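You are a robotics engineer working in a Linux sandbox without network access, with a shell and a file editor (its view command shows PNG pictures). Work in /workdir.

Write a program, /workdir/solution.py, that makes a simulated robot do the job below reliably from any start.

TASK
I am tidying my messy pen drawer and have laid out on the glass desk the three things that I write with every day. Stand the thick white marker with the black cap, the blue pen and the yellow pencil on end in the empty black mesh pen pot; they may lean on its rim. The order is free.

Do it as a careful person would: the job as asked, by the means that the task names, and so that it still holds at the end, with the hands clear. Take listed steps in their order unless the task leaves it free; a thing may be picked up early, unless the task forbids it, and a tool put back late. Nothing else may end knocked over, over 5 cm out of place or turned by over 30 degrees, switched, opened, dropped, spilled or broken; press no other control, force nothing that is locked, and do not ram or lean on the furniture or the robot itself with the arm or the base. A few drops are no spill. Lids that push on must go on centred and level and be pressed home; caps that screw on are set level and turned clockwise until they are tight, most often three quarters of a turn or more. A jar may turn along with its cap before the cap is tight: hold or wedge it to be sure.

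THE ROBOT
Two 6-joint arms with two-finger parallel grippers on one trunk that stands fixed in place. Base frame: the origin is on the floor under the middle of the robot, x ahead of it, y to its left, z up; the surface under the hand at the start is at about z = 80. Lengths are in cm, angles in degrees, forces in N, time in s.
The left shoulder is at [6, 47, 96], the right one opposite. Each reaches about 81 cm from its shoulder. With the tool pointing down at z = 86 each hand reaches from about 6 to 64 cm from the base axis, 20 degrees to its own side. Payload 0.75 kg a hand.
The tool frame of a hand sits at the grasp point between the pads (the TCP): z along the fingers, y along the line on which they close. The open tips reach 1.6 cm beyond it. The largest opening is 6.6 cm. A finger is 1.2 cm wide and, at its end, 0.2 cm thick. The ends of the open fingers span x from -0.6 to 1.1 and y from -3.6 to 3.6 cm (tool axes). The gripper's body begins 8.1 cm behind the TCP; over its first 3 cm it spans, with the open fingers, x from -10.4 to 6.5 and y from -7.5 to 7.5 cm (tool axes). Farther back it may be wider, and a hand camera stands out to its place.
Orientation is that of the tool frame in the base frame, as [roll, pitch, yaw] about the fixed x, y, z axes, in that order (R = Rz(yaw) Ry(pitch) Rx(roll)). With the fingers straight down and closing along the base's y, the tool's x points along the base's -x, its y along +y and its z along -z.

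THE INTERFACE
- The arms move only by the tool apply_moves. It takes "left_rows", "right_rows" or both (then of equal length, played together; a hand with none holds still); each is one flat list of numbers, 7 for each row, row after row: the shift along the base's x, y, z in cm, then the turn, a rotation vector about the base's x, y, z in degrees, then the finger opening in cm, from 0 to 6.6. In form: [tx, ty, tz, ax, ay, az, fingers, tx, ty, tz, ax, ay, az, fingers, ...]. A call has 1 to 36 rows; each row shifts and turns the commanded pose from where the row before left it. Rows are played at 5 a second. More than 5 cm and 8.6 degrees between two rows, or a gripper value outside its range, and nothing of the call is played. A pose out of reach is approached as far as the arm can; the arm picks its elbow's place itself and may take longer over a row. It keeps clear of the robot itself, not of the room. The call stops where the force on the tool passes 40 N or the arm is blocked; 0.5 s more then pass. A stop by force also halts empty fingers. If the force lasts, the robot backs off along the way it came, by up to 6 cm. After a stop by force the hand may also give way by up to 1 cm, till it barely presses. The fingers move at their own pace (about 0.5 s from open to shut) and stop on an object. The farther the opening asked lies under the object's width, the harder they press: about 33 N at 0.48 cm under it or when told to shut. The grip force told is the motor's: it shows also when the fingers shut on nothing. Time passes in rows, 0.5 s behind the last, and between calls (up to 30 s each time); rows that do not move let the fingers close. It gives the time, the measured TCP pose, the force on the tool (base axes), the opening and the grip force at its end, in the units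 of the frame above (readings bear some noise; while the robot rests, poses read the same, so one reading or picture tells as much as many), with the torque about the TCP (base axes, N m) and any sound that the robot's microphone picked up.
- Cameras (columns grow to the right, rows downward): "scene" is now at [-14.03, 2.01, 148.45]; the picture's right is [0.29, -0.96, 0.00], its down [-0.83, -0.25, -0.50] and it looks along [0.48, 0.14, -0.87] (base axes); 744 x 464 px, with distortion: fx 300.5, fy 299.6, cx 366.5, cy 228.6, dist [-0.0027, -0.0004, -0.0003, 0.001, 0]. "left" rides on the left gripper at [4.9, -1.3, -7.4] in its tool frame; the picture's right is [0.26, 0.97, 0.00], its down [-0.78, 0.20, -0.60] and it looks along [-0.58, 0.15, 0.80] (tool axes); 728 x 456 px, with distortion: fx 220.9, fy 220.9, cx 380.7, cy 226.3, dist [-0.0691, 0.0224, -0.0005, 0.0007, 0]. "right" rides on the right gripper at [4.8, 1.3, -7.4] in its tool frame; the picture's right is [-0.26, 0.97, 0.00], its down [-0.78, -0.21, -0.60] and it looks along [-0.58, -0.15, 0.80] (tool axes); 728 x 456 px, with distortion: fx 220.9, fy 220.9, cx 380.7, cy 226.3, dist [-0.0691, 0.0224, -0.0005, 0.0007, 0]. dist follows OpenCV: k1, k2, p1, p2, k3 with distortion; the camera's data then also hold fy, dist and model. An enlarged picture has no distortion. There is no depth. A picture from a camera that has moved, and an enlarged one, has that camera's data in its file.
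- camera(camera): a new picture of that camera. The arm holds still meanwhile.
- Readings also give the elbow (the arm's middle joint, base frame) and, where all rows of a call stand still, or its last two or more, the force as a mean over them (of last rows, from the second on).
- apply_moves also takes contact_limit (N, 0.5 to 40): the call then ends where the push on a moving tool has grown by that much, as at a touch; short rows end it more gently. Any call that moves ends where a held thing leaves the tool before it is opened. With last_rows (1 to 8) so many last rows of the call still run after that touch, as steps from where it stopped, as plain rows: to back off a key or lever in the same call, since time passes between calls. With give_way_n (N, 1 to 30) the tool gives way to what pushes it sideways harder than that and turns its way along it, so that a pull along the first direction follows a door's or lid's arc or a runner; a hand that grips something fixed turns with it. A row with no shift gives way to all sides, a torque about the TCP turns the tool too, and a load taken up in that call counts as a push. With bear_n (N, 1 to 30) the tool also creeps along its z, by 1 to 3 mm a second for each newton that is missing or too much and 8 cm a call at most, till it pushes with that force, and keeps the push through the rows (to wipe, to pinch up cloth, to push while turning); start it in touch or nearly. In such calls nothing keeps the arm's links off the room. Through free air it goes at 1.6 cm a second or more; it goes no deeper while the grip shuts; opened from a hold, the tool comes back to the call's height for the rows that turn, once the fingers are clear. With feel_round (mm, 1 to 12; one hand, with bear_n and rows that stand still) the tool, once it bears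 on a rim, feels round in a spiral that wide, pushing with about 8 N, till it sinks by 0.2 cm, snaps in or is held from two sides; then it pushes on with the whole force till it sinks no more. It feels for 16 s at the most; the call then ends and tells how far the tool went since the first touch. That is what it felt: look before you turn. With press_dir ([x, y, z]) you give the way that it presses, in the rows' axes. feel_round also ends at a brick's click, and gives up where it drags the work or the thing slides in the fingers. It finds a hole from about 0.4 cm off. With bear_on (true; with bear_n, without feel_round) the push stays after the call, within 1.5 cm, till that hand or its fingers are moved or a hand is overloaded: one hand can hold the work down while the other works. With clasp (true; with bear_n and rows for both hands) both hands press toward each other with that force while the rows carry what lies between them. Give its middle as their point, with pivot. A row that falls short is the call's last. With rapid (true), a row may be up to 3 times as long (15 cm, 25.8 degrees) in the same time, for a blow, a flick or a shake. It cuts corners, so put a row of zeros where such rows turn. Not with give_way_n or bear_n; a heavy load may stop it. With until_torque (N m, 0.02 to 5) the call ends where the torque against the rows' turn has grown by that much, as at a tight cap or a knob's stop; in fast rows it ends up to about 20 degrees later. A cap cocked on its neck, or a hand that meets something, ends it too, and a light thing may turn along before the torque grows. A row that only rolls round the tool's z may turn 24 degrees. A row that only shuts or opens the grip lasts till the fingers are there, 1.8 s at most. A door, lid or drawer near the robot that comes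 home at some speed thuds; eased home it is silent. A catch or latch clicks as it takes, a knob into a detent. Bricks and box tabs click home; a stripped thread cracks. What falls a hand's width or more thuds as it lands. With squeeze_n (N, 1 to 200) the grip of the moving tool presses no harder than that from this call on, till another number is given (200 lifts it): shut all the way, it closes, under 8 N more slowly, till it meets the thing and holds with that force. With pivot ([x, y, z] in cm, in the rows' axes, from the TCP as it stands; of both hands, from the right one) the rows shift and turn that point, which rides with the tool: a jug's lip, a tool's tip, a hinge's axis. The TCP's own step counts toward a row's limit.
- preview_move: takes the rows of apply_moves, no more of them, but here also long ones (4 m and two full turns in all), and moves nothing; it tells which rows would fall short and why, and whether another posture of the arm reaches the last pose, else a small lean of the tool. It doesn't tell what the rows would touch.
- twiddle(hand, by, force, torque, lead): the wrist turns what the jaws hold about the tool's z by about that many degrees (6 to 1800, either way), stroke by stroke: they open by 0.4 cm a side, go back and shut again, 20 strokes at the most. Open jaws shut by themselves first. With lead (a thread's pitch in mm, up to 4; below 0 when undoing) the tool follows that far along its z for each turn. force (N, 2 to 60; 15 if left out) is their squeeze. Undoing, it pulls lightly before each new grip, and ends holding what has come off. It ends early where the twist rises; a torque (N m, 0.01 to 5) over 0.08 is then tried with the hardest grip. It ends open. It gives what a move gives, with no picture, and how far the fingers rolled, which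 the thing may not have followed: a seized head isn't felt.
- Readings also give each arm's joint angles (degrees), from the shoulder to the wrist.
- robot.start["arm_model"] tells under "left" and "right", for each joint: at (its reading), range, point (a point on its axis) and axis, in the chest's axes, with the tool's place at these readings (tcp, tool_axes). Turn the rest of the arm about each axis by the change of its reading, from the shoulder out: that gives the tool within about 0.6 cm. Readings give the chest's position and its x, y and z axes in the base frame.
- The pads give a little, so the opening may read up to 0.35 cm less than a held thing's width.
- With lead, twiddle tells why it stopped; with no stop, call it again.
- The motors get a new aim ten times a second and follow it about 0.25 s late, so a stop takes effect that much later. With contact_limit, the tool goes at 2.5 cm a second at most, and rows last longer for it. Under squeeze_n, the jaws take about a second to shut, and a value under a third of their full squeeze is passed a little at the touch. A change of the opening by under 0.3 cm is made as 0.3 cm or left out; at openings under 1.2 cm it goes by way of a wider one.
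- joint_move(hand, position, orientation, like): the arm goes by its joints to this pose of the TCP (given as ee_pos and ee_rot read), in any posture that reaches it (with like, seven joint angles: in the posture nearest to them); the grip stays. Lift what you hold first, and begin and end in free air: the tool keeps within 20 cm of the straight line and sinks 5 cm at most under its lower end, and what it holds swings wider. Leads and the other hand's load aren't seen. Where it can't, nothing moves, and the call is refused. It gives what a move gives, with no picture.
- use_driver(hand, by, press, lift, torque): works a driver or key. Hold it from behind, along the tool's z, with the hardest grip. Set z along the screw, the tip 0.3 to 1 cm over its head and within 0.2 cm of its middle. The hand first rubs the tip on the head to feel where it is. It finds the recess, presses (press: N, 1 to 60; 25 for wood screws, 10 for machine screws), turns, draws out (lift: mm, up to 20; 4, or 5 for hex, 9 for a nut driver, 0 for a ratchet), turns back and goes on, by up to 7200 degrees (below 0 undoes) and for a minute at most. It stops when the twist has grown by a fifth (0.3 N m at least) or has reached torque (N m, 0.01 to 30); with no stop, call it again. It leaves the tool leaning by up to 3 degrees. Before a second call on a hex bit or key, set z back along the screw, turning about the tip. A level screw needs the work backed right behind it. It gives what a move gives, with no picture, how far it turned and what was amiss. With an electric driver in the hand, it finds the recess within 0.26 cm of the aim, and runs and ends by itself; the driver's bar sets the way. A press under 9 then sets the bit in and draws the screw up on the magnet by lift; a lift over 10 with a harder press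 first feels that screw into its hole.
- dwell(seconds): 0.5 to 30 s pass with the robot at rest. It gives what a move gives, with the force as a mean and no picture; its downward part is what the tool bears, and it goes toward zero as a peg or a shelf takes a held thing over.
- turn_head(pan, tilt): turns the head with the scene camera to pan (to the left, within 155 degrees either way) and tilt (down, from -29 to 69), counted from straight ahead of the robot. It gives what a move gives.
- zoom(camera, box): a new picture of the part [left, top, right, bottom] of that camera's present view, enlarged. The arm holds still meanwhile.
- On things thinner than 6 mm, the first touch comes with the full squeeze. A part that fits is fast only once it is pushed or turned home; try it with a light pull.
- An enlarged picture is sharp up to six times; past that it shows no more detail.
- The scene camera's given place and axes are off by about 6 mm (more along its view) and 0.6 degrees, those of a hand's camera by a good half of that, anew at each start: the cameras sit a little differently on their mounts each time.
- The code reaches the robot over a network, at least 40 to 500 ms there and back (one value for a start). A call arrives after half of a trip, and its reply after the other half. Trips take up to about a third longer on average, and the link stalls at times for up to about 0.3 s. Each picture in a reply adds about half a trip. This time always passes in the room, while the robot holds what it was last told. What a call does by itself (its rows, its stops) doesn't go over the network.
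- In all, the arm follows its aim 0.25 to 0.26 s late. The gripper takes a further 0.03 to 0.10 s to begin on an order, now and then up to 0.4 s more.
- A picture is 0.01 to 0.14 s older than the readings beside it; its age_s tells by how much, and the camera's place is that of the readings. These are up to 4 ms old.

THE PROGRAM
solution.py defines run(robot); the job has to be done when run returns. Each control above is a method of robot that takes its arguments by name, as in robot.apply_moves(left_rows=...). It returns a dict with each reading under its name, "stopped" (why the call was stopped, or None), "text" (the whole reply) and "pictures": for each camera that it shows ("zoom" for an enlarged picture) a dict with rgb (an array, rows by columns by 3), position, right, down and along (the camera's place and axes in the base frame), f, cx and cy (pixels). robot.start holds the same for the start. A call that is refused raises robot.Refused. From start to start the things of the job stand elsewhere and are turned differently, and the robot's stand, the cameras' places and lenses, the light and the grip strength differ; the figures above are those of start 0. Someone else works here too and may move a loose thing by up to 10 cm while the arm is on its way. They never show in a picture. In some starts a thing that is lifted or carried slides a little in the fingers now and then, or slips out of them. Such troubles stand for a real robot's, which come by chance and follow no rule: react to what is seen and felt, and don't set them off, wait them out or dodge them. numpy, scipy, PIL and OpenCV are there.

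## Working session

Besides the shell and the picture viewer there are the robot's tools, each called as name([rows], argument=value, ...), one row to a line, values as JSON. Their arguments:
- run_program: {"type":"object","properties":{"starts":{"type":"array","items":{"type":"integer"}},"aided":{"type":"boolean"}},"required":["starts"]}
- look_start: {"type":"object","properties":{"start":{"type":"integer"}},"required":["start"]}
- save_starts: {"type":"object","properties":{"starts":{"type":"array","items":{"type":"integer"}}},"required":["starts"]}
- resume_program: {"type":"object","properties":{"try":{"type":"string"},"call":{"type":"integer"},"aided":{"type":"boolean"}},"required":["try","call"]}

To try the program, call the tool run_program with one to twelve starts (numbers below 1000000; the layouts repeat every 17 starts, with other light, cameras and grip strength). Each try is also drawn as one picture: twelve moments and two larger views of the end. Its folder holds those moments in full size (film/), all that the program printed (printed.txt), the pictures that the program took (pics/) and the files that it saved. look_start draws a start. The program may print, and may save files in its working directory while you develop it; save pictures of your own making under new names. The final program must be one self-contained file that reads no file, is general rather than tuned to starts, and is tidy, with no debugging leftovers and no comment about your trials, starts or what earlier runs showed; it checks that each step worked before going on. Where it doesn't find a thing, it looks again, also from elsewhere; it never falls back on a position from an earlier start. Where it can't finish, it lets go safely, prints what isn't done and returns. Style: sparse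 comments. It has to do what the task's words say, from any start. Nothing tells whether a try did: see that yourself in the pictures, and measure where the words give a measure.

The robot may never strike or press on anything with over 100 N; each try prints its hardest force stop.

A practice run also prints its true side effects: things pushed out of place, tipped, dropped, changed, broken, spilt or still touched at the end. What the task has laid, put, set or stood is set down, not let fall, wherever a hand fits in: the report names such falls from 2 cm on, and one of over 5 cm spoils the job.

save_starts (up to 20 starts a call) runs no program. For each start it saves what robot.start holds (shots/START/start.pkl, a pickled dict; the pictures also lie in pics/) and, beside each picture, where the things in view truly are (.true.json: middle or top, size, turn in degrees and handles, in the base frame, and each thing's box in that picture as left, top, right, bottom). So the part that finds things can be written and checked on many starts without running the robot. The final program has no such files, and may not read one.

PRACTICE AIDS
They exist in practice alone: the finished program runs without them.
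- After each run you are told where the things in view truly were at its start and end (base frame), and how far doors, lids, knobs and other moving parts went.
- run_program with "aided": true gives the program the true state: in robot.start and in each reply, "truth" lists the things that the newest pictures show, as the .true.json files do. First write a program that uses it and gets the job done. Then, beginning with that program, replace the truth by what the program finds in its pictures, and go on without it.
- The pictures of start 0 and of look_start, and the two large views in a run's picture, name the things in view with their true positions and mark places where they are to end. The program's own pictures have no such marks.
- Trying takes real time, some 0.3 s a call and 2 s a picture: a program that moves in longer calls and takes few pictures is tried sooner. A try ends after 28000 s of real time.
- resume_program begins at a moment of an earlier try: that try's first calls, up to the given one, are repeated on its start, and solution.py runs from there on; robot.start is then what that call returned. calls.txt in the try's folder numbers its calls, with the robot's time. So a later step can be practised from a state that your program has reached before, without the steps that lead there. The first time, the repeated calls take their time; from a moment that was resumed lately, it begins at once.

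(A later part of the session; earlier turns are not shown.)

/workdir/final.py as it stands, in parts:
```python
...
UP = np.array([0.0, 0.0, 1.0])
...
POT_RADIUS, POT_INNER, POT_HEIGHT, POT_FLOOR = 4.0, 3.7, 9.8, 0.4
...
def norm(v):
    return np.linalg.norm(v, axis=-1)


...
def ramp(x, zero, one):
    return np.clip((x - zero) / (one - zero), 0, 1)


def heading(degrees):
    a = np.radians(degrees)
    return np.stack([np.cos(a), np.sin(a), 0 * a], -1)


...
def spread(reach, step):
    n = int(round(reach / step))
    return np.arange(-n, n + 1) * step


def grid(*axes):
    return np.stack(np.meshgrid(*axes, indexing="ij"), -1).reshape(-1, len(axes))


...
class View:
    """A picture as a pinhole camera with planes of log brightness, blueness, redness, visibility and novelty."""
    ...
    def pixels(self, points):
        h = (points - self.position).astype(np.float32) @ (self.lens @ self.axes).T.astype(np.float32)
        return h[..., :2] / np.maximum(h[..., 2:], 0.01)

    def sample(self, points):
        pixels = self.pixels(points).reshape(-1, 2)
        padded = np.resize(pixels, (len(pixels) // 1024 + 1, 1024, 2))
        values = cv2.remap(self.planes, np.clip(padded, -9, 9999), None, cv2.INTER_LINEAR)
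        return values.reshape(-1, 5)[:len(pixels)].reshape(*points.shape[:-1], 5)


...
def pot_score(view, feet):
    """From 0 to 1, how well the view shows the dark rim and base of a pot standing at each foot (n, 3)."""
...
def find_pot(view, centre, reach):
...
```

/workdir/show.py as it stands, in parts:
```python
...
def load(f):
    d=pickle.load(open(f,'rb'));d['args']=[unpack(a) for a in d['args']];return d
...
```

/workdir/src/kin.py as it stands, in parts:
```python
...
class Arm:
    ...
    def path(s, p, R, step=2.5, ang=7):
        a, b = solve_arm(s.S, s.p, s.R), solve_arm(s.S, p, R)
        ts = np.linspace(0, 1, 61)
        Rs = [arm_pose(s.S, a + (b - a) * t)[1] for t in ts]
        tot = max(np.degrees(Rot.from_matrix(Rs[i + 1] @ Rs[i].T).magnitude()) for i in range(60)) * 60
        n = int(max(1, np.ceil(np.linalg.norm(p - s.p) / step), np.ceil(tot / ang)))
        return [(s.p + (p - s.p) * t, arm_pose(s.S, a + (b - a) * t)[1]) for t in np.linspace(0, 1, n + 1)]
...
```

run_program(starts=[2041,3517,4802,7333,12007,25991,48213,77777,130459,356001,642118,905273], aided=false)

```text
start 2041: the program ran to its end; ended at 359 s after 224 calls; force stops 0; side effects: none; picture: runs/020_start2041/film.png
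truly, at the start (base frame, cm): marker pen middle [32.0, -6.0, 80.9], turned 2.0 degrees; pen pot top [50.8, -0.1, 80.4], turned -96.0 degrees; pencil middle [27.1, 9.8, 80.4], turned 48.0 degrees; rubber-grip pen middle [47.0, -21.9, 80.5], turned 4.0 degrees; pen pot middle [50.8, -0.1, 84.9], turned -96.0 degrees; computer mouse middle [58.0, 17.0, 82.2], turned -82.0 degrees; mouse mat middle [57.5, 16.5, 80.2], turned -90.0 degrees; mobile phone middle [70.0, -4.2, 80.5], turned -115.0 degrees; dial middle [73.0, 19.0, 84.8], turned to 0.0 degrees (shut 0.0, open 355.0); timer middle [73.0, 19.0, 81.7], turned -100.0 degrees
truly, at the end (base frame, cm): marker pen middle [49.3, 0.1, 86.9], turned -2.0 degrees; pen pot top [50.9, -0.1, 80.4], turned -96.0 degrees; pencil middle [49.8, 1.3, 87.6], turned 158.0 degrees; rubber-grip pen middle [51.4, -2.4, 87.1], turned 57.0 degrees; keyboard middle [60.0, 51.5, 81.3], turned -88.0 degrees; computer mouse middle [58.0, 17.0, 82.2], turned -82.0 degrees
truly, parts that move: dial turns from 0 (shut) to 355 (open) degrees: 0 at the start, 0 to 0 on the way, 0 at the end; yellow order book cover turns from 0 (shut) to 185 (open) degrees: -0 at the start, -0 to -0 on the way, -0 at the end; phone side button slides from 0 (shut) to 1 (open) mm: -0 at the start, -0 to -0 on the way, -0 at the end; computer power button slides from 0 (shut) to 2 (open) mm: -0 at the start, -0 to -0 on the way, -0 at the end; top drawer slides from 0 (shut) to 300 (open) mm: 0 at the start, 0 to 0 on the way, 0 at the end
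Setback: the marker is not where it was seen.
Setback: the marker left the fingers.
Setback: the pencil left the fingers.
All three were stood in the pot.

start 3517: the program ran to its end; ended at 326 s after 191 calls; force stops 0; side effects: none; picture: runs/020_start3517/film.png
truly, at the start (base frame, cm): marker pen middle [31.7, -15.7, 80.9], turned -9.0 degrees; pen pot top [28.2, -4.7, 80.4], turned -21.0 degrees; pencil middle [33.1, 15.8, 80.4], turned -100.0 degrees; rubber-grip pen middle [47.0, -29.5, 80.5], turned -21.0 degrees; pen pot middle [28.2, -4.7, 84.9], turned -21.0 degrees; computer mouse middle [58.0, 12.0, 82.2], turned -82.0 degrees; mouse mat middle [57.5, 11.5, 80.2], turned -90.0 degrees; mobile phone middle [70.0, -9.2, 80.5], turned -115.0 degrees; dial middle [73.0, 14.0, 84.8], turned to 0.0 degrees (shut 0.0, open 355.0); timer middle [73.0, 14.0, 81.7], turned -100.0 degrees
truly, at the end (base frame, cm): marker pen middle [29.1, -4.2, 86.5], turned 85.0 degrees; pen pot top [28.2, -4.7, 80.4], turned -21.0 degrees; pencil middle [26.7, -5.9, 87.7], turned -103.0 degrees; rubber-grip pen middle [27.8, -5.8, 86.3], turned 134.0 degrees; pen pot middle [28.2, -4.7, 84.9], turned -21.0 degrees; keyboard middle [60.0, 46.5, 81.3], turned -88.0 degrees
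truly, parts that move: dial turns from 0 (shut) to 355 (open) degrees: 0 at the start, 0 to 0 on the way, 0 at the end; yellow order book cover turns from 0 (shut) to 185 (open) degrees: -0 at the start, -0 to -0 on the way, -0 at the end; phone side button slides from 0 (shut) to 1 (open) mm: -0 at the start, -0 to -0 on the way, -0 at the end; top drawer slides from 0 (shut) to 300 (open) mm: 0 at the start, 0 to 0 on the way, 0 at the end
Setback: the pencil is not where it was seen.
All three were stood in the pot.

start 4802: the program ran to its end; ended at 254 s after 175 calls; force stops 0; side effects: none; picture: runs/020_start4802/film.png
truly, at the start (base frame, cm): marker pen middle [44.3, -28.9, 80.9], turned 62.0 degrees; pen pot top [43.9, -7.9, 80.4], turned 13.0 degrees; pencil middle [32.2, 0.9, 80.4], turned 115.0 degrees; rubber-grip pen middle [57.0, -19.2, 80.5], turned -152.0 degrees; pen pot middle [43.9, -7.9, 84.9], turned 13.0 degrees; computer mouse middle [63.0, 12.0, 82.2], turned -82.0 degrees; mouse mat middle [62.5, 11.5, 80.2], turned -90.0 degrees
truly, at the end (base frame, cm): marker pen middle [42.7, -6.8, 86.9], turned -49.0 degrees; pen pot top [43.9, -7.9, 80.4], turned 13.0 degrees; pencil middle [45.5, -6.1, 87.9], turned 96.0 degrees; rubber-grip pen middle [44.1, -8.9, 86.3], turned -134.0 degrees; pen pot middle [43.9, -7.9, 84.9], turned 13.0 degrees
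truly, parts that move: yellow order book cover turns from 0 (shut) to 185 (open) degrees: -0 at the start, -0 to -0 on the way, -0 at the end; top drawer slides from 0 (shut) to 300 (open) mm: 0 at the start, 0 to 0 on the way, 0 at the end; dial turns from 0 (shut) to 355 (open) degrees: 0 at the start, 0 to 0 on the way, 0 at the end; computer power button slides from 0 (shut) to 2 (open) mm: -0 at the start, -0 to -0 on the way, -0 at the end; phone side button slides from 0 (shut) to 1 (open) mm: -0 at the start, -0 to -0 on the way, -0 at the end; maroon notebook cover turns from 0 (shut) to 180 (open) degrees: 0 at the start, 0 to 0 on the way, 0 at the end; red hardback notebook cover turns from 0 (shut) to 185 (open) degrees: -0 at the start, -0 to -0 on the way, -0 at the end
All three were stood in the pot.

start 7333: the program ran to its end; ended at 363 s after 196 calls; force stops 0; side effects: none; picture: runs/020_start7333/film.png
truly, at the start (base frame, cm): marker pen middle [22.6, -10.2, 80.9], turned 89.0 degrees; pencil middle [29.6, 3.2, 80.4], turned 18.0 degrees; rubber-grip pen middle [52.2, -9.9, 80.5], turned 137.0 degrees; pen pot middle [38.4, -6.7, 84.9], turned 62.0 degrees; computer mouse middle [58.0, 12.0, 82.2], turned -82.0 degrees; mouse mat middle [57.5, 11.5, 80.2], turned -90.0 degrees; dial middle [73.0, 14.0, 84.8], turned to 0.0 degrees (shut 0.0, open 355.0); mobile phone middle [70.0, -9.3, 80.5], turned -115.0 degrees; timer middle [73.0, 14.0, 81.7], turned -100.0 degrees
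truly, at the end (base frame, cm): marker pen middle [39.5, -7.7, 86.9], turned -61.0 degrees; pen pot top [38.4, -6.7, 80.4], turned 63.0 degrees; pencil middle [37.3, -4.8, 87.8], turned -104.0 degrees; rubber-grip pen middle [37.9, -6.1, 86.3], turned -106.0 degrees; pen pot middle [38.4, -6.7, 84.9], turned 63.0 degrees; keyboard middle [60.0, 46.5, 81.3], turned -88.0 degrees
truly, parts that move: dial turns from 0 (shut) to 355 (open) degrees: 0 at the start, 0 to 0 on the way, 0 at the end; yellow order book cover turns from 0 (shut) to 185 (open) degrees: -0 at the start, -0 to -0 on the way, -0 at the end; computer power button slides from 0 (shut) to 2 (open) mm: -0 at the start, -0 to -0 on the way, -0 at the end; phone side button slides from 0 (shut) to 1 (open) mm: -0 at the start, -0 to -0 on the way, -0 at the end; maroon notebook cover turns from 0 (shut) to 180 (open) degrees: 0 at the start, 0 to 0 on the way, 0 at the end
All three were stood in the pot.

start 12007: the program ran to its end; ended at 335 s after 197 calls; force stops 0; side effects: none; picture: runs/020_start12007/film.png
truly, at the start (base frame, cm): marker pen middle [46.2, -26.3, 80.9], turned 92.0 degrees; pen pot top [43.6, -10.7, 80.4], turned 96.0 degrees; pencil middle [42.3, 12.7, 80.4], turned -131.0 degrees; rubber-grip pen middle [57.2, -23.9, 80.5], turned -170.0 degrees; pen pot middle [43.6, -10.7, 84.9], turned 96.0 degrees; computer mouse middle [63.0, 7.0, 82.2], turned -82.0 degrees; mouse mat middle [62.5, 6.5, 80.2], turned -90.0 degrees
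truly, at the end (base frame, cm): marker pen middle [43.3, -9.0, 87.0], turned -100.0 degrees; pen pot top [43.6, -10.6, 80.4], turned 96.0 degrees; pencil middle [45.1, -12.1, 87.8], turned -84.0 degrees; rubber-grip pen middle [43.3, -12.6, 87.0], turned -138.0 degrees; pen pot middle [43.6, -10.6, 84.9], turned 96.0 degrees
truly, parts that move: yellow order book cover turns from 0 (shut) to 185 (open) degrees: -0 at the start, -0 to -0 on the way, -0 at the end; top drawer slides from 0 (shut) to 300 (open) mm: 0 at the start, 0 to 0 on the way, 0 at the end; dial turns from 0 (shut) to 355 (open) degrees: 0 at the start, 0 to 0 on the way, 0 at the end; computer power button slides from 0 (shut) to 2 (open) mm: -0 at the start, -0 to -0 on the way, -0 at the end; maroon notebook cover turns from 0 (shut) to 180 (open) degrees: 0 at the start, 0 to 0 on the way, 0 at the end; phone side button slides from 0 (shut) to 1 (open) mm: -0 at the start, -0 to -0 on the way, -0 at the end
All three were stood in the pot.

start 25991: the program ran to its end; ended at 430 s after 253 calls; force stops 3, the hardest at 41 N; side effects: none; picture: runs/020_start25991/film.png
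truly, at the start (base frame, cm): marker pen middle [31.7, -15.7, 80.9], turned -9.0 degrees; pen pot top [28.2, -4.7, 80.4], turned -21.0 degrees; pencil middle [33.1, 15.8, 80.4], turned -100.0 degrees; rubber-grip pen middle [47.0, -29.5, 80.5], turned -21.0 degrees; pen pot middle [28.2, -4.7, 84.9], turned -21.0 degrees; computer mouse middle [58.0, 12.0, 82.2], turned -82.0 degrees; mouse mat middle [57.5, 11.5, 80.2], turned -90.0 degrees
truly, at the end (base frame, cm): marker pen middle [29.9, -5.3, 87.2], turned 74.0 degrees; pen pot top [28.7, -4.4, 80.4], turned -24.0 degrees; pencil middle [29.4, -3.0, 87.5], turned -116.0 degrees; rubber-grip pen middle [27.8, -4.6, 86.3], turned 82.0 degrees; pen pot middle [28.7, -4.4, 84.9], turned -24.0 degrees; keyboard middle [60.0, 46.5, 81.3], turned -88.0 degrees
truly, parts that move: yellow order book cover turns from 0 (shut) to 185 (open) degrees: -0 at the start, -0 to -0 on the way, -0 at the end; dial turns from 0 (shut) to 355 (open) degrees: 0 at the start, 0 to 0 on the way, 0 at the end; computer power button slides from 0 (shut) to 2 (open) mm: -0 at the start, -0 to -0 on the way, -0 at the end; red hardback notebook cover turns from 0 (shut) to 185 (open) degrees: -0 at the start, -0 to -0 on the way, -0 at the end; maroon notebook cover turns from 0 (shut) to 180 (open) degrees: 0 at the start, 0 to 0 on the way, 0 at the end; phone side button slides from 0 (shut) to 1 (open) mm: -0 at the start, -0 to -0 on the way, -0 at the end; top drawer slides from 0 (shut) to 300 (open) mm: 0 at the start, 0 to 0 on the way, 0 at the end
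Setback: the left arm stopped in row 3 (left hand): the force on the tool passed its limit at 40 N (the readings are from after the stop); the commanded pose is now the measured one.
Setback: the left arm stopped in row 3 (left hand): the force on the tool passed its limit at 40 N (the readings are from after the stop); the commanded pose is now the measured one.
Setback: the left arm stopped in row 2 (left hand): the force on the tool passed its limit at 41 N (the readings are from after the stop); the commanded pose is now the measured one.
Setback: no hand can take the blue pen where it lies.
Setback: the pencil is not where it was seen.
All three were stood in the pot.

start 48213: the program ran to its end; ended at 480 s after 275 calls; force stops 0; side effects: none; picture: runs/020_start48213/film.png
truly, at the start (base frame, cm): marker pen middle [32.0, -6.0, 80.9], turned 2.0 degrees; pen pot top [50.8, -0.1, 80.4], turned -96.0 degrees; pencil middle [27.1, 9.8, 80.4], turned 48.0 degrees; rubber-grip pen middle [47.0, -21.9, 80.5], turned 4.0 degrees; pen pot middle [50.8, -0.1, 84.9], turned -96.0 degrees; computer mouse middle [58.0, 17.0, 82.2], turned -82.0 degrees; mouse mat middle [57.5, 16.5, 80.2], turned -90.0 degrees; dial middle [73.0, 19.0, 84.8], turned to 0.0 degrees (shut 0.0, open 355.0)
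truly, at the end (base frame, cm): marker pen middle [51.1, 1.6, 87.0], turned -35.0 degrees; pen pot top [51.1, -0.2, 80.4], turned -97.0 degrees; pencil middle [49.2, -0.2, 87.6], turned -36.0 degrees; rubber-grip pen middle [50.6, 0.0, 86.2], turned -35.0 degrees; keyboard middle [60.0, 51.5, 81.3], turned -88.0 degrees; computer mouse middle [58.0, 17.0, 82.2], turned -82.0 degrees
truly, parts that move: dial turns from 0 (shut) to 355 (open) degrees: 0 at the start, 0 to 0 on the way, 0 at the end; yellow order book cover turns from 0 (shut) to 185 (open) degrees: -0 at the start, -0 to -0 on the way, -0 at the end; phone side button slides from 0 (shut) to 1 (open) mm: -0 at the start, -0 to -0 on the way, -0 at the end; top drawer slides from 0 (shut) to 300 (open) mm: 0 at the start, 0 to 0 on the way, 0 at the end; computer power button slides from 0 (shut) to 2 (open) mm: -0 at the start, -0 to -0 on the way, -0 at the end; red hardback notebook cover turns from 0 (shut) to 185 (open) degrees: -0 at the start, -0 to -0 on the way, -0 at the end
Setback: the marker is not where it was seen.
Setback: the marker left the fingers.
Setback: the marker left the fingers.
Setback: the marker left the fingers.
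All three were stood in the pot.

start 77777: the program ran to its end; ended at 292 s after 177 calls; force stops 0; side effects: none; picture: runs/020_start77777/film.png
truly, at the start (base frame, cm): marker pen middle [36.7, -17.0, 80.9], turned 159.0 degrees; pen pot top [41.1, 9.3, 80.4], turned 127.0 degrees; pencil middle [27.2, 23.8, 80.4], turned 113.0 degrees; rubber-grip pen middle [47.1, -12.7, 80.5], turned 75.0 degrees; pen pot middle [41.1, 9.3, 84.9], turned 127.0 degrees; computer mouse middle [58.0, 12.0, 82.2], turned -82.0 degrees; mouse mat middle [57.5, 11.5, 80.2], turned -90.0 degrees; dial middle [73.0, 14.0, 84.8], turned to 0.0 degrees (shut 0.0, open 355.0); timer middle [73.0, 14.0, 81.7], turned -100.0 degrees
truly, at the end (base frame, cm): marker pen middle [40.3, 8.0, 87.0], turned -131.0 degrees; pen pot top [41.1, 9.4, 80.4], turned 127.0 degrees; pencil middle [41.3, 11.3, 87.6], turned -133.0 degrees; rubber-grip pen middle [41.5, 9.0, 86.2], turned 100.0 degrees; pen pot middle [41.1, 9.4, 84.9], turned 127.0 degrees; keyboard middle [60.0, 46.5, 81.3], turned -88.0 degrees
truly, parts that move: dial turns from 0 (shut) to 355 (open) degrees: 0 at the start, 0 to 0 on the way, 0 at the end; yellow order book cover turns from 0 (shut) to 185 (open) degrees: -0 at the start, -0 to -0 on the way, -0 at the end; computer power button slides from 0 (shut) to 2 (open) mm: -0 at the start, -0 to -0 on the way, -0 at the end; phone side button slides from 0 (shut) to 1 (open) mm: -0 at the start, -0 to -0 on the way, -0 at the end
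All three were stood in the pot.

start 130459: the program ran to its end; ended at 347 s after 194 calls; force stops 0; side effects: none; picture: runs/020_start130459/film.png
truly, at the start (base frame, cm): marker pen middle [32.0, -6.0, 80.9], turned 2.0 degrees; pencil middle [27.1, 9.8, 80.4], turned 48.0 degrees; rubber-grip pen middle [47.0, -21.9, 80.5], turned 4.0 degrees; pen pot middle [50.8, -0.1, 84.9], turned -96.0 degrees; computer mouse middle [58.0, 17.0, 82.2], turned -82.0 degrees; mouse mat middle [57.5, 16.5, 80.2], turned -90.0 degrees; dial middle [73.0, 19.0, 84.8], turned to 0.0 degrees (shut 0.0, open 355.0); mobile phone middle [70.0, -4.3, 80.5], turned -115.0 degrees; timer middle [73.0, 19.0, 81.7], turned -100.0 degrees
truly, at the end (base frame, cm): marker pen middle [50.1, -1.3, 86.9], turned 31.0 degrees; pen pot top [51.0, 0.2, 80.4], turned -96.0 degrees; pencil middle [49.1, -0.3, 87.6], turned 50.0 degrees; rubber-grip pen middle [52.0, -0.5, 86.4], turned 85.0 degrees; computer mouse middle [58.0, 17.0, 82.2], turned -82.0 degrees; keyboard middle [60.0, 51.5, 81.3], turned -88.0 degrees
truly, parts that move: dial turns from 0 (shut) to 355 (open) degrees: 0 at the start, 0 to 0 on the way, 0 at the end; yellow order book cover turns from 0 (shut) to 185 (open) degrees: -0 at the start, -0 to -0 on the way, -0 at the end; phone side button slides from 0 (shut) to 1 (open) mm: -0 at the start, -0 to -0 on the way, -0 at the end; computer power button slides from 0 (shut) to 2 (open) mm: -0 at the start, -0 to -0 on the way, -0 at the end; top drawer slides from 0 (shut) to 300 (open) mm: 0 at the start, 0 to 0 on the way, 0 at the end; tablet cover turns from 0 (shut) to 180 (open) degrees: -0 at the start, -0 to -0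 on the way, -0 at the end; red hardback notebook cover turns from 0 (shut) to 185 (open) degrees: -0 at the start, -0 to -0 on the way, -0 at the end; maroon notebook cover turns from 0 (shut) to 180 (open) degrees: 0 at the start, 0 to 0 on the way, 0 at the end
Setback: the marker is not where it was seen.
All three were stood in the pot.

start 356001: the program ran to its end; ended at 287 s after 196 calls; force stops 0; side effects: none; picture: runs/020_start356001/film.png
truly, at the start (base frame, cm): marker pen middle [40.4, -28.3, 80.9], turned 17.0 degrees; pen pot top [37.5, -6.0, 80.4], turned -78.0 degrees; pencil middle [38.9, 21.0, 80.4], turned 151.0 degrees; rubber-grip pen middle [60.2, -16.6, 80.5], turned 119.0 degrees; pen pot middle [37.5, -6.0, 84.9], turned -78.0 degrees; computer mouse middle [63.0, 12.0, 82.2], turned -82.0 degrees; mouse mat middle [62.5, 11.5, 80.2], turned -90.0 degrees
truly, at the end (base frame, cm): marker pen middle [37.1, -4.7, 86.8], turned 86.0 degrees; pen pot top [37.6, -5.9, 80.4], turned -78.0 degrees; pencil middle [37.4, -8.0, 87.7], turned 40.0 degrees; rubber-grip pen middle [37.4, -6.6, 86.2], turned 41.0 degrees; pen pot middle [37.6, -5.9, 84.9], turned -78.0 degrees
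truly, parts that move: yellow order book cover turns from 0 (shut) to 185 (open) degrees: -0 at the start, -0 to -0 on the way, -0 at the end; phone side button slides from 0 (shut) to 1 (open) mm: -0 at the start, -0 to -0 on the way, -0 at the end; top drawer slides from 0 (shut) to 300 (open) mm: 0 at the start, 0 to 0 on the way, 0 at the end; dial turns from 0 (shut) to 355 (open) degrees: 0 at the start, 0 to 0 on the way, 0 at the end; maroon notebook cover turns from 0 (shut) to 180 (open) degrees: 0 at the start, 0 to 0 on the way, 0 at the end; red hardback notebook cover turns from 0 (shut) to 185 (open) degrees: -0 at the start, -0 to -0 on the way, -0 at the end
All three were stood in the pot.

start 642118: the program ran to its end; ended at 279 s after 183 calls; force stops 0; side effects: none; picture: runs/020_start642118/film.png
truly, at the start (base frame, cm): marker pen middle [25.7, -16.6, 80.9], turned -154.0 degrees; pen pot top [36.9, 2.0, 80.4], turned -85.0 degrees; pencil middle [38.5, 18.7, 80.4], turned -62.0 degrees; rubber-grip pen middle [46.9, -15.1, 80.5], turned -28.0 degrees; pen pot middle [36.9, 2.0, 84.9], turned -85.0 degrees; computer mouse middle [58.0, 12.0, 82.2], turned -82.0 degrees; mouse mat middle [57.5, 11.5, 80.2], turned -90.0 degrees; dial middle [73.0, 14.0, 84.8], turned to 0.0 degrees (shut 0.0, open 355.0); timer middle [73.0, 14.0, 81.7], turned -100.0 degrees; mobile phone middle [70.0, -9.3, 80.5], turned -115.0 degrees
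truly, at the end (base frame, cm): marker pen middle [38.1, 3.2, 87.0], turned -152.0 degrees; pen pot top [36.9, 2.1, 80.4], turned -85.0 degrees; pencil middle [35.0, 2.4, 87.6], turned -48.0 degrees; rubber-grip pen middle [36.5, 2.3, 86.2], turned -49.0 degrees; keyboard middle [60.0, 46.5, 81.3], turned -88.0 degrees; pen pot middle [36.9, 2.1, 84.9], turned -85.0 degrees
truly, parts that move: dial turns from 0 (shut) to 355 (open) degrees: 0 at the start, 0 to 0 on the way, 0 at the end; yellow order book cover turns from 0 (shut) to 185 (open) degrees: -0 at the start, -0 to -0 on the way, -0 at the end; computer power button slides from 0 (shut) to 2 (open) mm: -0 at the start, -0 to -0 on the way, -0 at the end; phone side button slides from 0 (shut) to 1 (open) mm: -0 at the start, -0 to -0 on the way, -0 at the end
All three were stood in the pot.

start 905273: the program ran to its end; ended at 307 s after 219 calls; force stops 0; side effects: none; picture: runs/020_start905273/film.png
truly, at the start (base frame, cm): marker pen middle [22.6, -10.2, 80.9], turned 89.0 degrees; pen pot top [38.4, -6.7, 80.4], turned 62.0 degrees; pencil middle [29.6, 3.2, 80.4], turned 18.0 degrees; rubber-grip pen middle [52.2, -9.9, 80.5], turned 137.0 degrees; pen pot middle [38.4, -6.7, 84.9], turned 62.0 degrees; computer mouse middle [58.0, 12.0, 82.2], turned -82.0 degrees; mouse mat middle [57.5, 11.5, 80.2], turned -90.0 degrees; dial middle [73.0, 14.0, 84.8], turned to 0.0 degrees (shut 0.0, open 355.0); timer middle [73.0, 14.0, 81.7], turned -100.0 degrees
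truly, at the end (base frame, cm): marker pen middle [39.3, -7.7, 86.9], turned -39.0 degrees; pen pot top [38.4, -6.7, 80.4], turned 62.0 degrees; pencil middle [38.4, -4.9, 87.6], turned -56.0 degrees; rubber-grip pen middle [37.6, -6.8, 86.2], turned 56.0 degrees; pen pot middle [38.4, -6.7, 84.9], turned 62.0 degrees; keyboard middle [60.0, 46.5, 81.3], turned -88.0 degrees
truly, parts that move: dial turns from 0 (shut) to 355 (open) degrees: 0 at the start, 0 to 0 on the way, 0 at the end; yellow order book cover turns from 0 (shut) to 185 (open) degrees: -0 at the start, -0 to -0 on the way, -0 at the end; computer power button slides from 0 (shut) to 2 (open) mm: -0 at the start, -0 to -0 on the way, -0 at the end; phone side button slides from 0 (shut) to 1 (open) mm: -0 at the start, -0 to -0 on the way, -0 at the end
All three were stood in the pot.
```

View /workdir/runs/020_start25991/film.png

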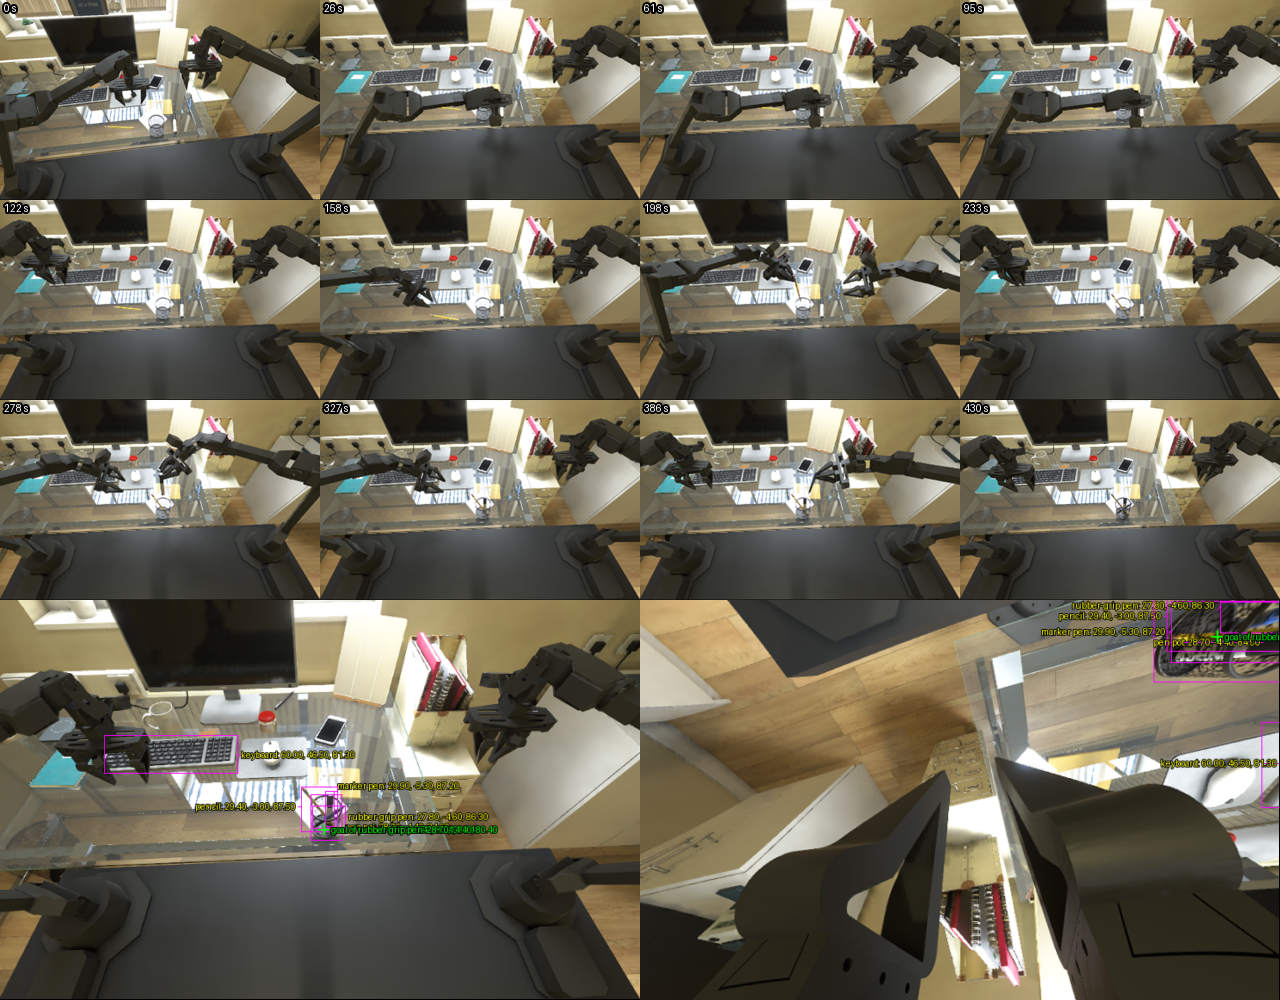

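```bash
cd /workdir/runs/020_start25991 && awk '{printf "%s:%s:%s ", $1,$2,substr($4,1,3)}' calls.txt | fold -w 220; echo; grep -v -E '^[0-9]+ [0-9.]+ s [a-z_]+$' calls.txt | head; ls pics | grep png | tr '\n' ' '; ls film
```

```text
1:1.2:tur 2:1.2:cam 3:5.4:app 4:8.3:app 5:8.4:zoo 6:9.7:zoo 7:26.5:app 8:26.6:cam 9:27.2:zoo 10:29.2:app 11:29.3:cam 12:31.3:app 13:32.5:app 14:33.6:app 15:36.6:app 16:43.1:app 17:43.2:zoo 18:44.1:zoo 19:60.7:app 20:60.8
:cam 21:61.5:zoo 22:63.6:app 23:63.7:cam 24:65.6:app 25:66.7:app 26:67.9:app 27:70.9:app 28:77.4:app 29:77.5:zoo 30:78.5:zoo 31:94.6:app 32:94.7:cam 33:95.4:zoo 34:97.4:app 35:97.5:cam 36:99.4:app 37:100.6:app 38:101.8:a
pp 39:102.8:app 40:105.8:app 41:112.3:app 42:112.3:zoo 43:113.3:zoo 44:122.1:zoo 45:123.0:zoo 46:135.4:app 47:135.5:cam 48:136.1:zoo 49:138.0:app 50:138.1:cam 51:138.3:zoo 52:141.4:app 53:144.9:app 54:145.0:zoo 55:146.0:
zoo 56:157.6:app 57:157.7:cam 58:158.3:zoo 59:160.3:app 60:161.4:app 61:161.5:cam 62:163.5:app 63:164.5:app 64:165.5:app 65:166.4:app 66:167.4:app 67:168.4:app 68:169.4:app 69:170.4:app 70:171.4:app 71:171.4:cam 72:173.5
:app 73:175.5:app 74:175.6:zoo 75:183.4:app 76:187.3:app 77:187.4:zoo 78:187.7:cam 79:187.8:zoo 80:188.2:zoo 81:188.6:zoo 82:190.5:app 83:191.9:app 84:192.0:zoo 85:192.3:zoo 86:194.2:app 87:195.4:app 88:196.6:app 89:197.
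8:app 90:197.8:zoo 91:198.1:zoo 92:200.8:app 93:200.8:zoo 94:201.2:zoo 95:203.8:app 96:204.8:app 97:205.8:app 98:206.8:app 99:207.7:app 100:208.7:app 101:209.7:app 102:210.7:app 103:211.7:app 104:212.7:app 105:213.7:app 
106:214.6:app 107:215.6:app 108:216.6:app 109:218.2:app 110:220.8:app 111:226.5:app 112:226.5:zoo 113:226.9:zoo 114:231.7:app 115:231.8:zoo 116:232.7:zoo 117:242.9:app 118:243.1:cam 119:243.8:zoo 120:245.8:app 121:246.9:
app 122:247.0:cam 123:249.0:app 124:250.0:app 125:251.0:app 126:252.0:app 127:253.0:app 128:253.9:app 129:254.9:app 130:255.9:app 131:256.9:app 132:257.9:app 133:258.0:cam 134:260.0:app 135:262.0:app 136:262.1:zoo 137:26
8.1:app 138:272.2:app 139:272.3:zoo 140:272.6:cam 141:272.7:zoo 142:273.1:zoo 143:273.5:zoo 144:278.0:app 145:279.2:app 146:280.4:app 147:280.4:zoo 148:280.8:zoo 149:285.1:app 150:286.3:app 151:286.4:zoo 152:286.7:zoo 15
3:288.6:app 154:288.7:zoo 155:289.1:zoo 156:290.8:app 157:292.0:app 158:293.2:app 159:293.3:zoo 160:293.6:zoo 161:295.9:app 162:297.1:app 163:298.3:app 164:299.5:app 165:299.6:zoo 166:299.9:zoo 167:304.5:app 168:305.9:ap
p 169:306.9:app 170:307.9:app 171:308.9:app 172:309.9:app 173:310.9:app 174:311.8:app 175:312.8:app 176:313.8:app 177:314.8:app 178:315.8:app 179:316.8:app 180:317.8:app 181:319.3:app 182:321.9:app 183:326.8:app 184:326.
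9:zoo 185:327.2:zoo 186:332.6:app 187:332.6:zoo 188:333.5:zoo 189:338.4:app 190:338.5:cam 191:342.0:app 192:342.1:cam 193:345.7:app 194:345.7:cam 195:350.8:app 196:353.3:app 197:353.4:cam 198:361.2:app 199:361.3:cam 200:
361.8:zoo 201:363.8:app 202:365.0:app 203:365.1:cam 204:366.9:app 205:367.9:app 206:368.9:app 207:369.9:app 208:370.9:app 209:371.9:app 210:372.9:app 211:373.8:app 212:374.8:app 213:375.8:app 214:375.9:cam 215:377.8:app 
216:379.8:app 217:379.8:zoo 218:385.7:app 219:389.9:app 220:390.0:zoo 221:390.2:cam 222:390.4:zoo 223:390.8:zoo 224:391.1:zoo 225:393.1:app 226:394.5:app 227:394.6:zoo 228:394.9:zoo 229:396.4:app 230:396.5:zoo 231:396.9:
zoo 232:399.1:app 233:400.4:app 234:400.5:zoo 235:400.9:zoo 236:403.2:app 237:404.4:app 238:404.5:zoo 239:404.8:zoo 240:407.4:app 241:408.6:app 242:409.6:app 243:410.6:app 244:411.6:app 245:412.5:app 246:413.5:app 247:41
4.5:app 248:416.1:app 249:418.7:app 250:423.8:app 251:423.9:zoo 252:424.2:zoo 253:430.4:app 
000_left.png 000_right.png 000_scene.png 002_scene.png 006_zoom.png 007_zoom.png 010_left.png 011_zoom.png 013_left.png 021_zoom.png 022_zoom.png 025_left.png 026_zoom.png 028_left.png 036_zoom.png 037_zoom.png 040_left.png 041_zoom.png 043_left.png 052_zoom.png 053_zoom.png 054_zoom.png 056_zoom.png 059_left.png 060_zoom.png 062_left.png 063_zoom.png 067_zoom.png 068_zoom.png 071_left.png 072_zoom.png 075_left.png 086_left.png 090_zoom.png 094_zoom.png 095_right.png 096_zoom.png 097_zoom.png 098_zoom.png 101_zoom.png 102_zoom.png 108_zoom.png 109_zoom.png 111_zoom.png 112_zoom.png 132_zoom.png 133_zoom.png 135_zoom.png 136_zoom.png 139_right.png 140_zoom.png 144_right.png 155_right.png 159_zoom.png 162_zoom.png 163_left.png 164_zoom.png 165_zoom.png 166_zoom.png 171_zoom.png 172_zoom.png 175_zoom.png 176_zoom.png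 178_zoom.png 179_zoom.png 184_zoom.png 185_zoom.png 190_zoom.png 191_zoom.png 211_zoom.png 212_zoom.png 214_zoom.png 215_zoom.png 217_left.png 219_left.png 222_left.png 225_right.png 227_right.png 228_zoom.png 232_right.png 243_right.png 246_zoom.png 250_zoom.png 251_left.png 252_zoom.png 253_zoom.png 254_zoom.png 257_zoom.png 258_zoom.png 260_zoom.png 261_zoom.png 264_zoom.png 265_zoom.png 268_zoom.png 269_zoom.png 282_zoom.png 283_zoom.png 00_0s.png
01_26s.png
02_61s.png
03_95s.png
04_122s.png
05_158s.png
06_198s.png
07_233s.png
08_278s.png
09_327s.png
10_386s.png
11_430s.png
```

```bash
cd /workdir && cat runs/020_start25991/pics/006_zoom.json | head -c 900; echo; cat > rp.py <<'EOF'
import json,sys,numpy as np,cv2
from PIL import Image
sys.path.insert(0,'/workdir')
import final as F
np.set_printoptions(precision=2,suppress=True,linewidth=200)
def pic(path):
    j=json.load(open(path[:-4]+'.json')); j['rgb']=np.array(Image.open(path).convert('RGB')); return j
EOF
python3 - <<'EOF'
from rp import *
d='runs/020_start25991/pics/'
true=np.array([28.2,-4.7,80])
for a,b in (('006','007'),('021','022'),('036','037'),('052','053'),('067','068')):
    v=F.View(pic(d+a+'_zoom.png')); f,s=F.find_pot(v,F.DESK_MIDDLE,32); print(a,f,round(s,2),'true:',F.find_pot(v,true,1.5))
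    v2=F.View(pic(d+b+'_zoom.png')); f2,s2=F.find_pot(v2,f,12); print('  ',b,f2,round(s2,2),'true:',F.find_pot(v2,true,1.5))
a=Image.open(d+'006_zoom.png'); b=Image.open(d+'007_zoom.png'); c=Image.open(d+'013_left.png'); e=Image.open(d+'011_zoom.png')
m=Image.new('RGB',(a.width*2,a.height*2)); m.paste(a,(0,0)); m.paste(b,(a.width,0)); m.paste(c,(0,a.height)); m.paste(e,(a.width,a.height)); m.save('/tmp/m.png'); print(m.size)
EOF
```

```text
{"position": [-12.87, -0.3, 149.44], "right": [-0.0379, -0.9993, 0.0], "down": [-0.7911, 0.03, -0.6109], "along": [0.6105, -0.0231, -0.7917], "f": 686.7, "cx": 367.7, "cy": 238.8, "age_s": 0.027}
006 [51.31 26.5  80.  ] 0.42 true: (array([29.26, -5.07, 80.  ]), np.float32(0.4200142))
   007 [51.31 26.5  80.  ] 0.47 true: (array([26.4, -6.5, 80. ]), np.float32(0.0))
021 [51.31 26.5  80.  ] 0.42 true: (array([29.51, -4.58, 80.  ]), np.float32(0.4283405))
   022 [51.31 26.5  80.  ] 0.47 true: (array([26.4, -6.5, 80. ]), np.float32(0.0))
036 [51.31 26.44 80.  ] 0.42 true: (array([29.5 , -4.63, 80.  ]), np.float32(0.4045478))
   037 [51.31 26.5  80.  ] 0.48 true: (array([26.4, -6.5, 80. ]), np.float32(0.0))
052 [51.31 26.44 80.  ] 0.42 true: (array([29.76, -4.7 , 80.  ]), np.float32(0.43337917))
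   053 [51.31 26.5  80.  ] 0.48 true: (array([26.4, -6.5, 80. ]), np.float32(0.0))
067 [29.75 -4.69 80.  ] 0.43 true: (array([29.76, -4.7 , 80.  ]), np.float32(0.43330324))
   068 [29.81 -4.69 80.  ] 0.52 true: (array([29.39, -4.7 , 80.  ]), np.float32(0.52890277))
(1488, 924)
```

View /tmp/m.png

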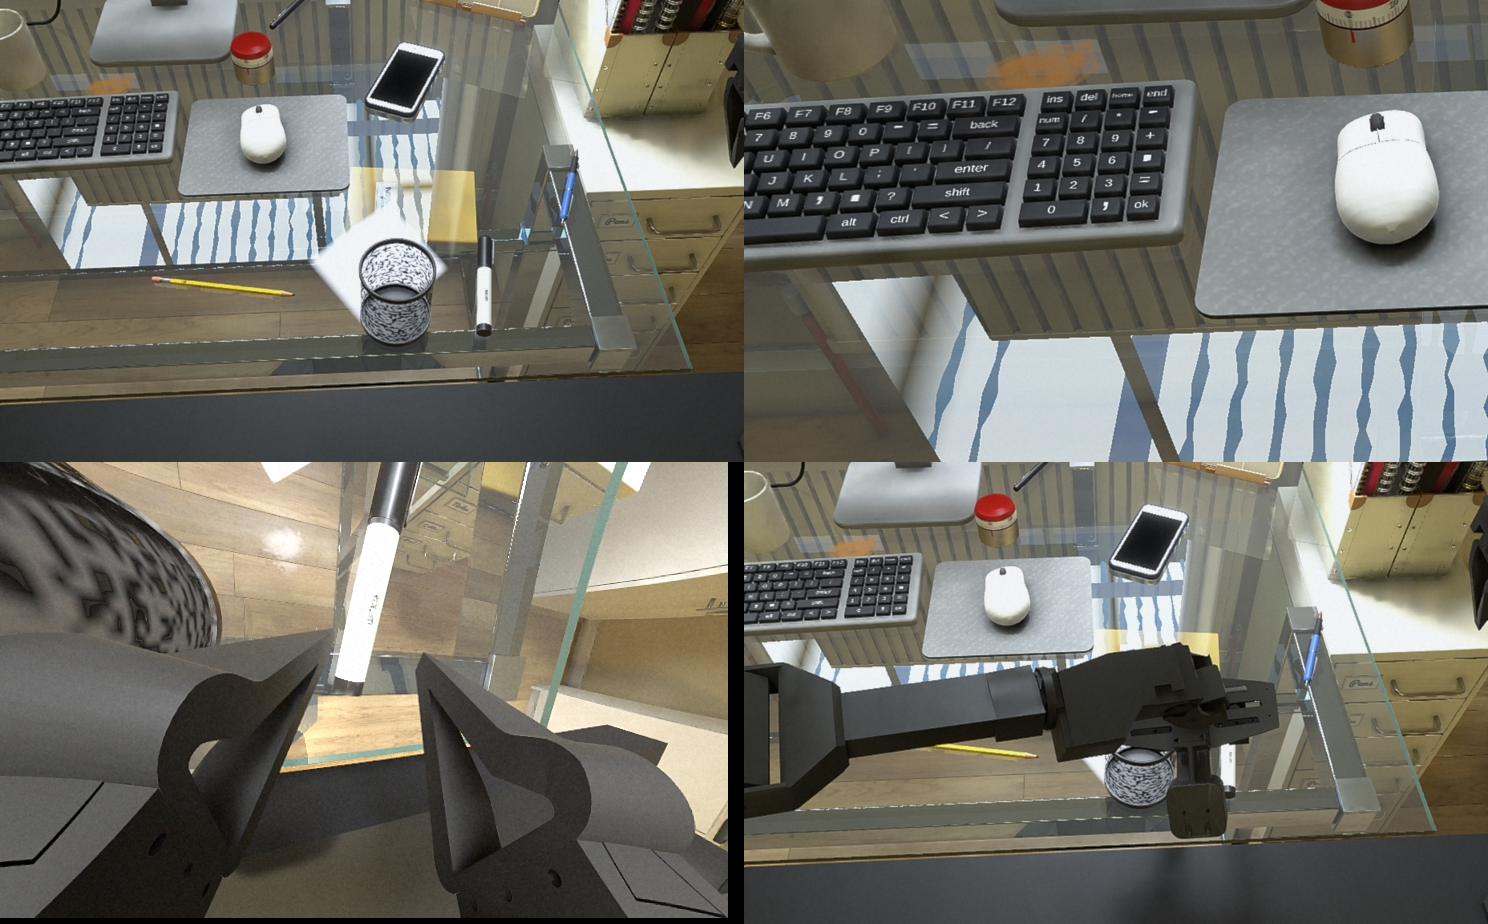

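```bash
cd /workdir && cat > mkpot.py <<'EOF'
"""candidate pots (true and false) in stored scene zooms"""
import glob,pickle,re
from rp import *
LAY={0:(36.8,17.4),1:(50.8,-0.1),2:(41.1,9.3),3:(44.9,-7.9),4:(37.5,-6.0),5:(43.6,-10.7),6:(38.4,-6.7),7:(41.4,-3.8),8:(43.9,-7.9),9:(39.5,-9.2),10:(27.4,-11.3),11:(36.9,2.0),12:(31.0,-4.7),13:(38.4,-1.7),14:(42.1,4.4),15:(28.2,-4.7),16:(32.9,-8.8)}
out=[];seen=set()
for run in sorted(glob.glob('runs/01[3-7]_start*')+glob.glob('runs/020_start*')):
    k=int(run.split('start')[1])
    if k in seen: continue
    seen.add(k); true=np.array([*LAY[k%17],80.0])
    wide=[];close=[]
    for p in sorted(glob.glob(run+'/pics/*_zoom.json')):
        j=json.load(open(p))
        if j['position'][2]<130: continue
        (wide if j['f']<900 else close).append(p[:-5]+'.png')
    out+= [(k,'wide',p,true) for p in wide]+[(k,'close',p,true) for p in close[::4]]
pickle.dump(out,open('potset.pkl','wb')); print(len(seen),len(out),sum(o[1]=='wide' for o in out))
EOF
python3 mkpot.py; cat > cand.py <<'EOF'
import pickle
from rp import *
from multiprocessing import Pool
def work(o):
    k,kind,p,true=o; v=F.View(pic(p))
    c,reach=(F.DESK_MIDDLE,32) if kind=='wide' else (true,12)
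    feet=np.array([c[0],c[1],80])+F.grid(F.spread(reach,.25),F.spread(reach,.25),[0.0]); s=F.pot_score(v,feet)
    o_=np.argsort(-s)[:3000]; kept=[]
    for f in feet[o_]:
        if all(np.linalg.norm(f-g)>2.5 for g in kept):
            kept.append(f)
            if len(kept)==8: break
    cs=[F.find_pot(v,f,0.25) for f in kept]
    return (*o,cs,F.find_pot(v,true,2.0))
if __name__=='__main__':
    D=pickle.load(open('potset.pkl','rb'))
    with Pool(2) as P: R=P.map(work,D,8)
    pickle.dump(R,open('potcand.pkl','wb')); print(len(R))
EOF
time OMP_NUM_THREADS=1 timeout 570 python3 cand.py
```

```text
53 743 408
743
real	3m42.076s
user	7m6.876s
sys	0m6.808s
```

```bash
cd /workdir && cat > feat.py <<'EOF'
import pickle
from rp import *
from multiprocessing import Pool
from final import heading,ramp,UP,POT_RADIUS as R,POT_HEIGHT as H
def feats(v,foot):
    a=np.arange(0,360,5)
    def ring(r,h=H-0.2,da=0): return v.sample(foot+r*heading(a+da)+h*UP)[...,0]
    inner,rim,outer=(ring(R+d) for d in (-0.75,-0.2,0.35))
    f={}
    f['signed']=np.mean(0.5*np.clip((inner-rim)/0.2,-1,1)+0.5*np.clip((outer-rim)/0.2,-1,1))
    along=np.maximum.reduce([rim,np.roll(rim,1),np.roll(rim,-1)])
    f['ridge']=np.mean(ramp(np.minimum(inner,outer)-along,-0.03,0.1))
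    along2=np.maximum.reduce([np.roll(rim,k) for k in range(-2,3)])
    f['ridge2']=np.mean(ramp(np.minimum(inner,outer)-along2,-0.05,0.1))
    def edge(r,sign):
        rad=sign*(ring(r+0.2)-ring(r-0.2)); tan=ring(r,da=3)-ring(r,da=-3)
        return rad/(np.hypot(rad,tan)+0.03)
    eo,ei=edge(R+0.05,1),edge(R-0.45,-1)
    f['orient']=np.mean(eo+ei)/2
    f['orient3']=np.mean(eo**3+ei**3)/2
    f['orientmin']=np.mean(np.minimum(eo,ei))
    return f
def work(o):
    k,kind,p,true,cs,t=o; v=F.View(pic(p))
    return (k,kind,p,(t[0],t[1],feats(v,t[0])),[(f,s,feats(v,f)) for f,s in cs if np.linalg.norm(f-t[0])>2.5], np.linalg.norm(cs[0][0]-t[0]))
if __name__=='__main__':
    with Pool(2) as P: Q=P.map(work,pickle.load(open('potcand.pkl','rb')),8)
    pickle.dump(Q,open('potfeat.pkl','wb'))
    first={}
    for q in Q: first.setdefault(q[0],q)
    for name,sel in (('first survey',list(first.values())),('wide',[q for q in Q if q[1]=='wide']),('close',[q for q in Q if q[1]=='close'])):
        print(name,len(sel))
        for key in ['score']+list(Q[0][3][2]):
            g=lambda c: c[1] if key=='score' else c[2][key]
            t=np.sort([g(q[3]) for q in sel]); f=np.sort([max(g(c) for c in q[4]) for q in sel])
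            print(f'  {key:10s} true min/2%/10%/med',np.percentile(t,[0,2,10,50]),' false med/90%/98%/max',np.percentile(f,[50,90,98,100]))
EOF
OMP_NUM_THREADS=1 python3 feat.py
```

```text
first survey 53
  score      true min/2%/10%/med [0.42 0.44 0.52 0.65]  false med/90%/98%/max [0.36 0.42 0.49 0.49]
  signed     true min/2%/10%/med [0.27 0.36 0.55 0.81]  false med/90%/98%/max [0.31 0.39 0.42 0.48]
  ridge      true min/2%/10%/med [0.53 0.53 0.58 0.78]  false med/90%/98%/max [0.32 0.39 0.44 0.46]
  ridge2     true min/2%/10%/med [0.49 0.5  0.56 0.75]  false med/90%/98%/max [0.26 0.32 0.36 0.39]
  orient     true min/2%/10%/med [0.24 0.3  0.42 0.74]  false med/90%/98%/max [0.27 0.33 0.36 0.41]
  orient3    true min/2%/10%/med [0.24 0.28 0.36 0.63]  false med/90%/98%/max [0.21 0.26 0.27 0.31]
  orientmin  true min/2%/10%/med [0.08 0.09 0.2  0.58]  false med/90%/98%/max [-0.02  0.08  0.16  0.18]
wide 408
  score      true min/2%/10%/med [0.18 0.28 0.47 0.63]  false med/90%/98%/max [0.36 0.42 0.49 0.5 ]
  signed     true min/2%/10%/med [0.01 0.13 0.4  0.74]  false med/90%/98%/max [0.31 0.39 0.47 0.48]
  ridge      true min/2%/10%/med [0.04 0.15 0.48 0.71]  false med/90%/98%/max [0.3  0.39 0.42 0.46]
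  ridge2     true min/2%/10%/med [0.04 0.16 0.44 0.68]  false med/90%/98%/max [0.25 0.31 0.36 0.39]
  orient     true min/2%/10%/med [0.04 0.12 0.34 0.69]  false med/90%/98%/max [0.26 0.33 0.4  0.41]
  orient3    true min/2%/10%/med [0.02 0.09 0.29 0.58]  false med/90%/98%/max [0.2  0.25 0.3  0.31]
  orientmin  true min/2%/10%/med [-0.34 -0.14  0.09  0.5 ]  false med/90%/98%/max [-0.01  0.08  0.16  0.18]
close 335
  score      true min/2%/10%/med [0.   0.47 0.57 0.68]  false med/90%/98%/max [0.35 0.4  0.43 0.5 ]
  signed     true min/2%/10%/med [0.   0.28 0.54 0.72]  false med/90%/98%/max [0.27 0.35 0.4  0.43]
  ridge      true min/2%/10%/med [0.12 0.37 0.52 0.68]  false med/90%/98%/max [0.29 0.37 0.43 0.5 ]
  ridge2     true min/2%/10%/med [0.17 0.36 0.48 0.65]  false med/90%/98%/max [0.25 0.33 0.36 0.45]
  orient     true min/2%/10%/med [0.   0.23 0.41 0.65]  false med/90%/98%/max [0.22 0.29 0.33 0.39]
  orient3    true min/2%/10%/med [0.   0.2  0.35 0.55]  false med/90%/98%/max [0.17 0.23 0.27 0.34]
  orientmin  true min/2%/10%/med [-0.25 -0.01  0.13  0.43]  false med/90%/98%/max [-0.06  0.02  0.09  0.16]
```

```bash
cd /workdir && python3 - <<'EOF'
import pickle
from rp import *
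Q=pickle.load(open('potfeat.pkl','rb')); first={}
for q in Q: first.setdefault(q[0],q)
S=sorted(first.values(),key=lambda q:q[3][2]['ridge2']); S=S[:7]+S[-1:]
tiles=[]
for q in S:
    P=pic(q[2]); v=F.View(P); foot=q[3][0]; c=v.pixels(foot+5*F.UP); x0,y0=(c-62).astype(int)
    img=cv2.resize(np.pad(P['rgb'],((70,70),(70,70),(0,0)))[y0+70:y0+194,x0+70:x0+194],None,fx=2.6,fy=2.6,interpolation=cv2.INTER_CUBIC)
    for r,h in ((3.8,9.6),(3.7,0.3)):
        for p in v.pixels(foot+r*F.heading(np.arange(0,360,30))+h*F.UP): cv2.circle(img,tuple(((p-[x0,y0]+.5)*2.6).astype(int).tolist()),1,(255,0,0),-1)
    cv2.putText(img,f"{q[0]} s{q[3][1]:.2f} r{q[3][2]['ridge2']:.2f}",(2,14),0,.5,(0,255,0),1); tiles.append(img)
Image.fromarray(np.vstack([np.hstack(tiles[:4]),np.hstack(tiles[4:])])).save('/tmp/m.png')
EOF
```

```text
(no output)
```

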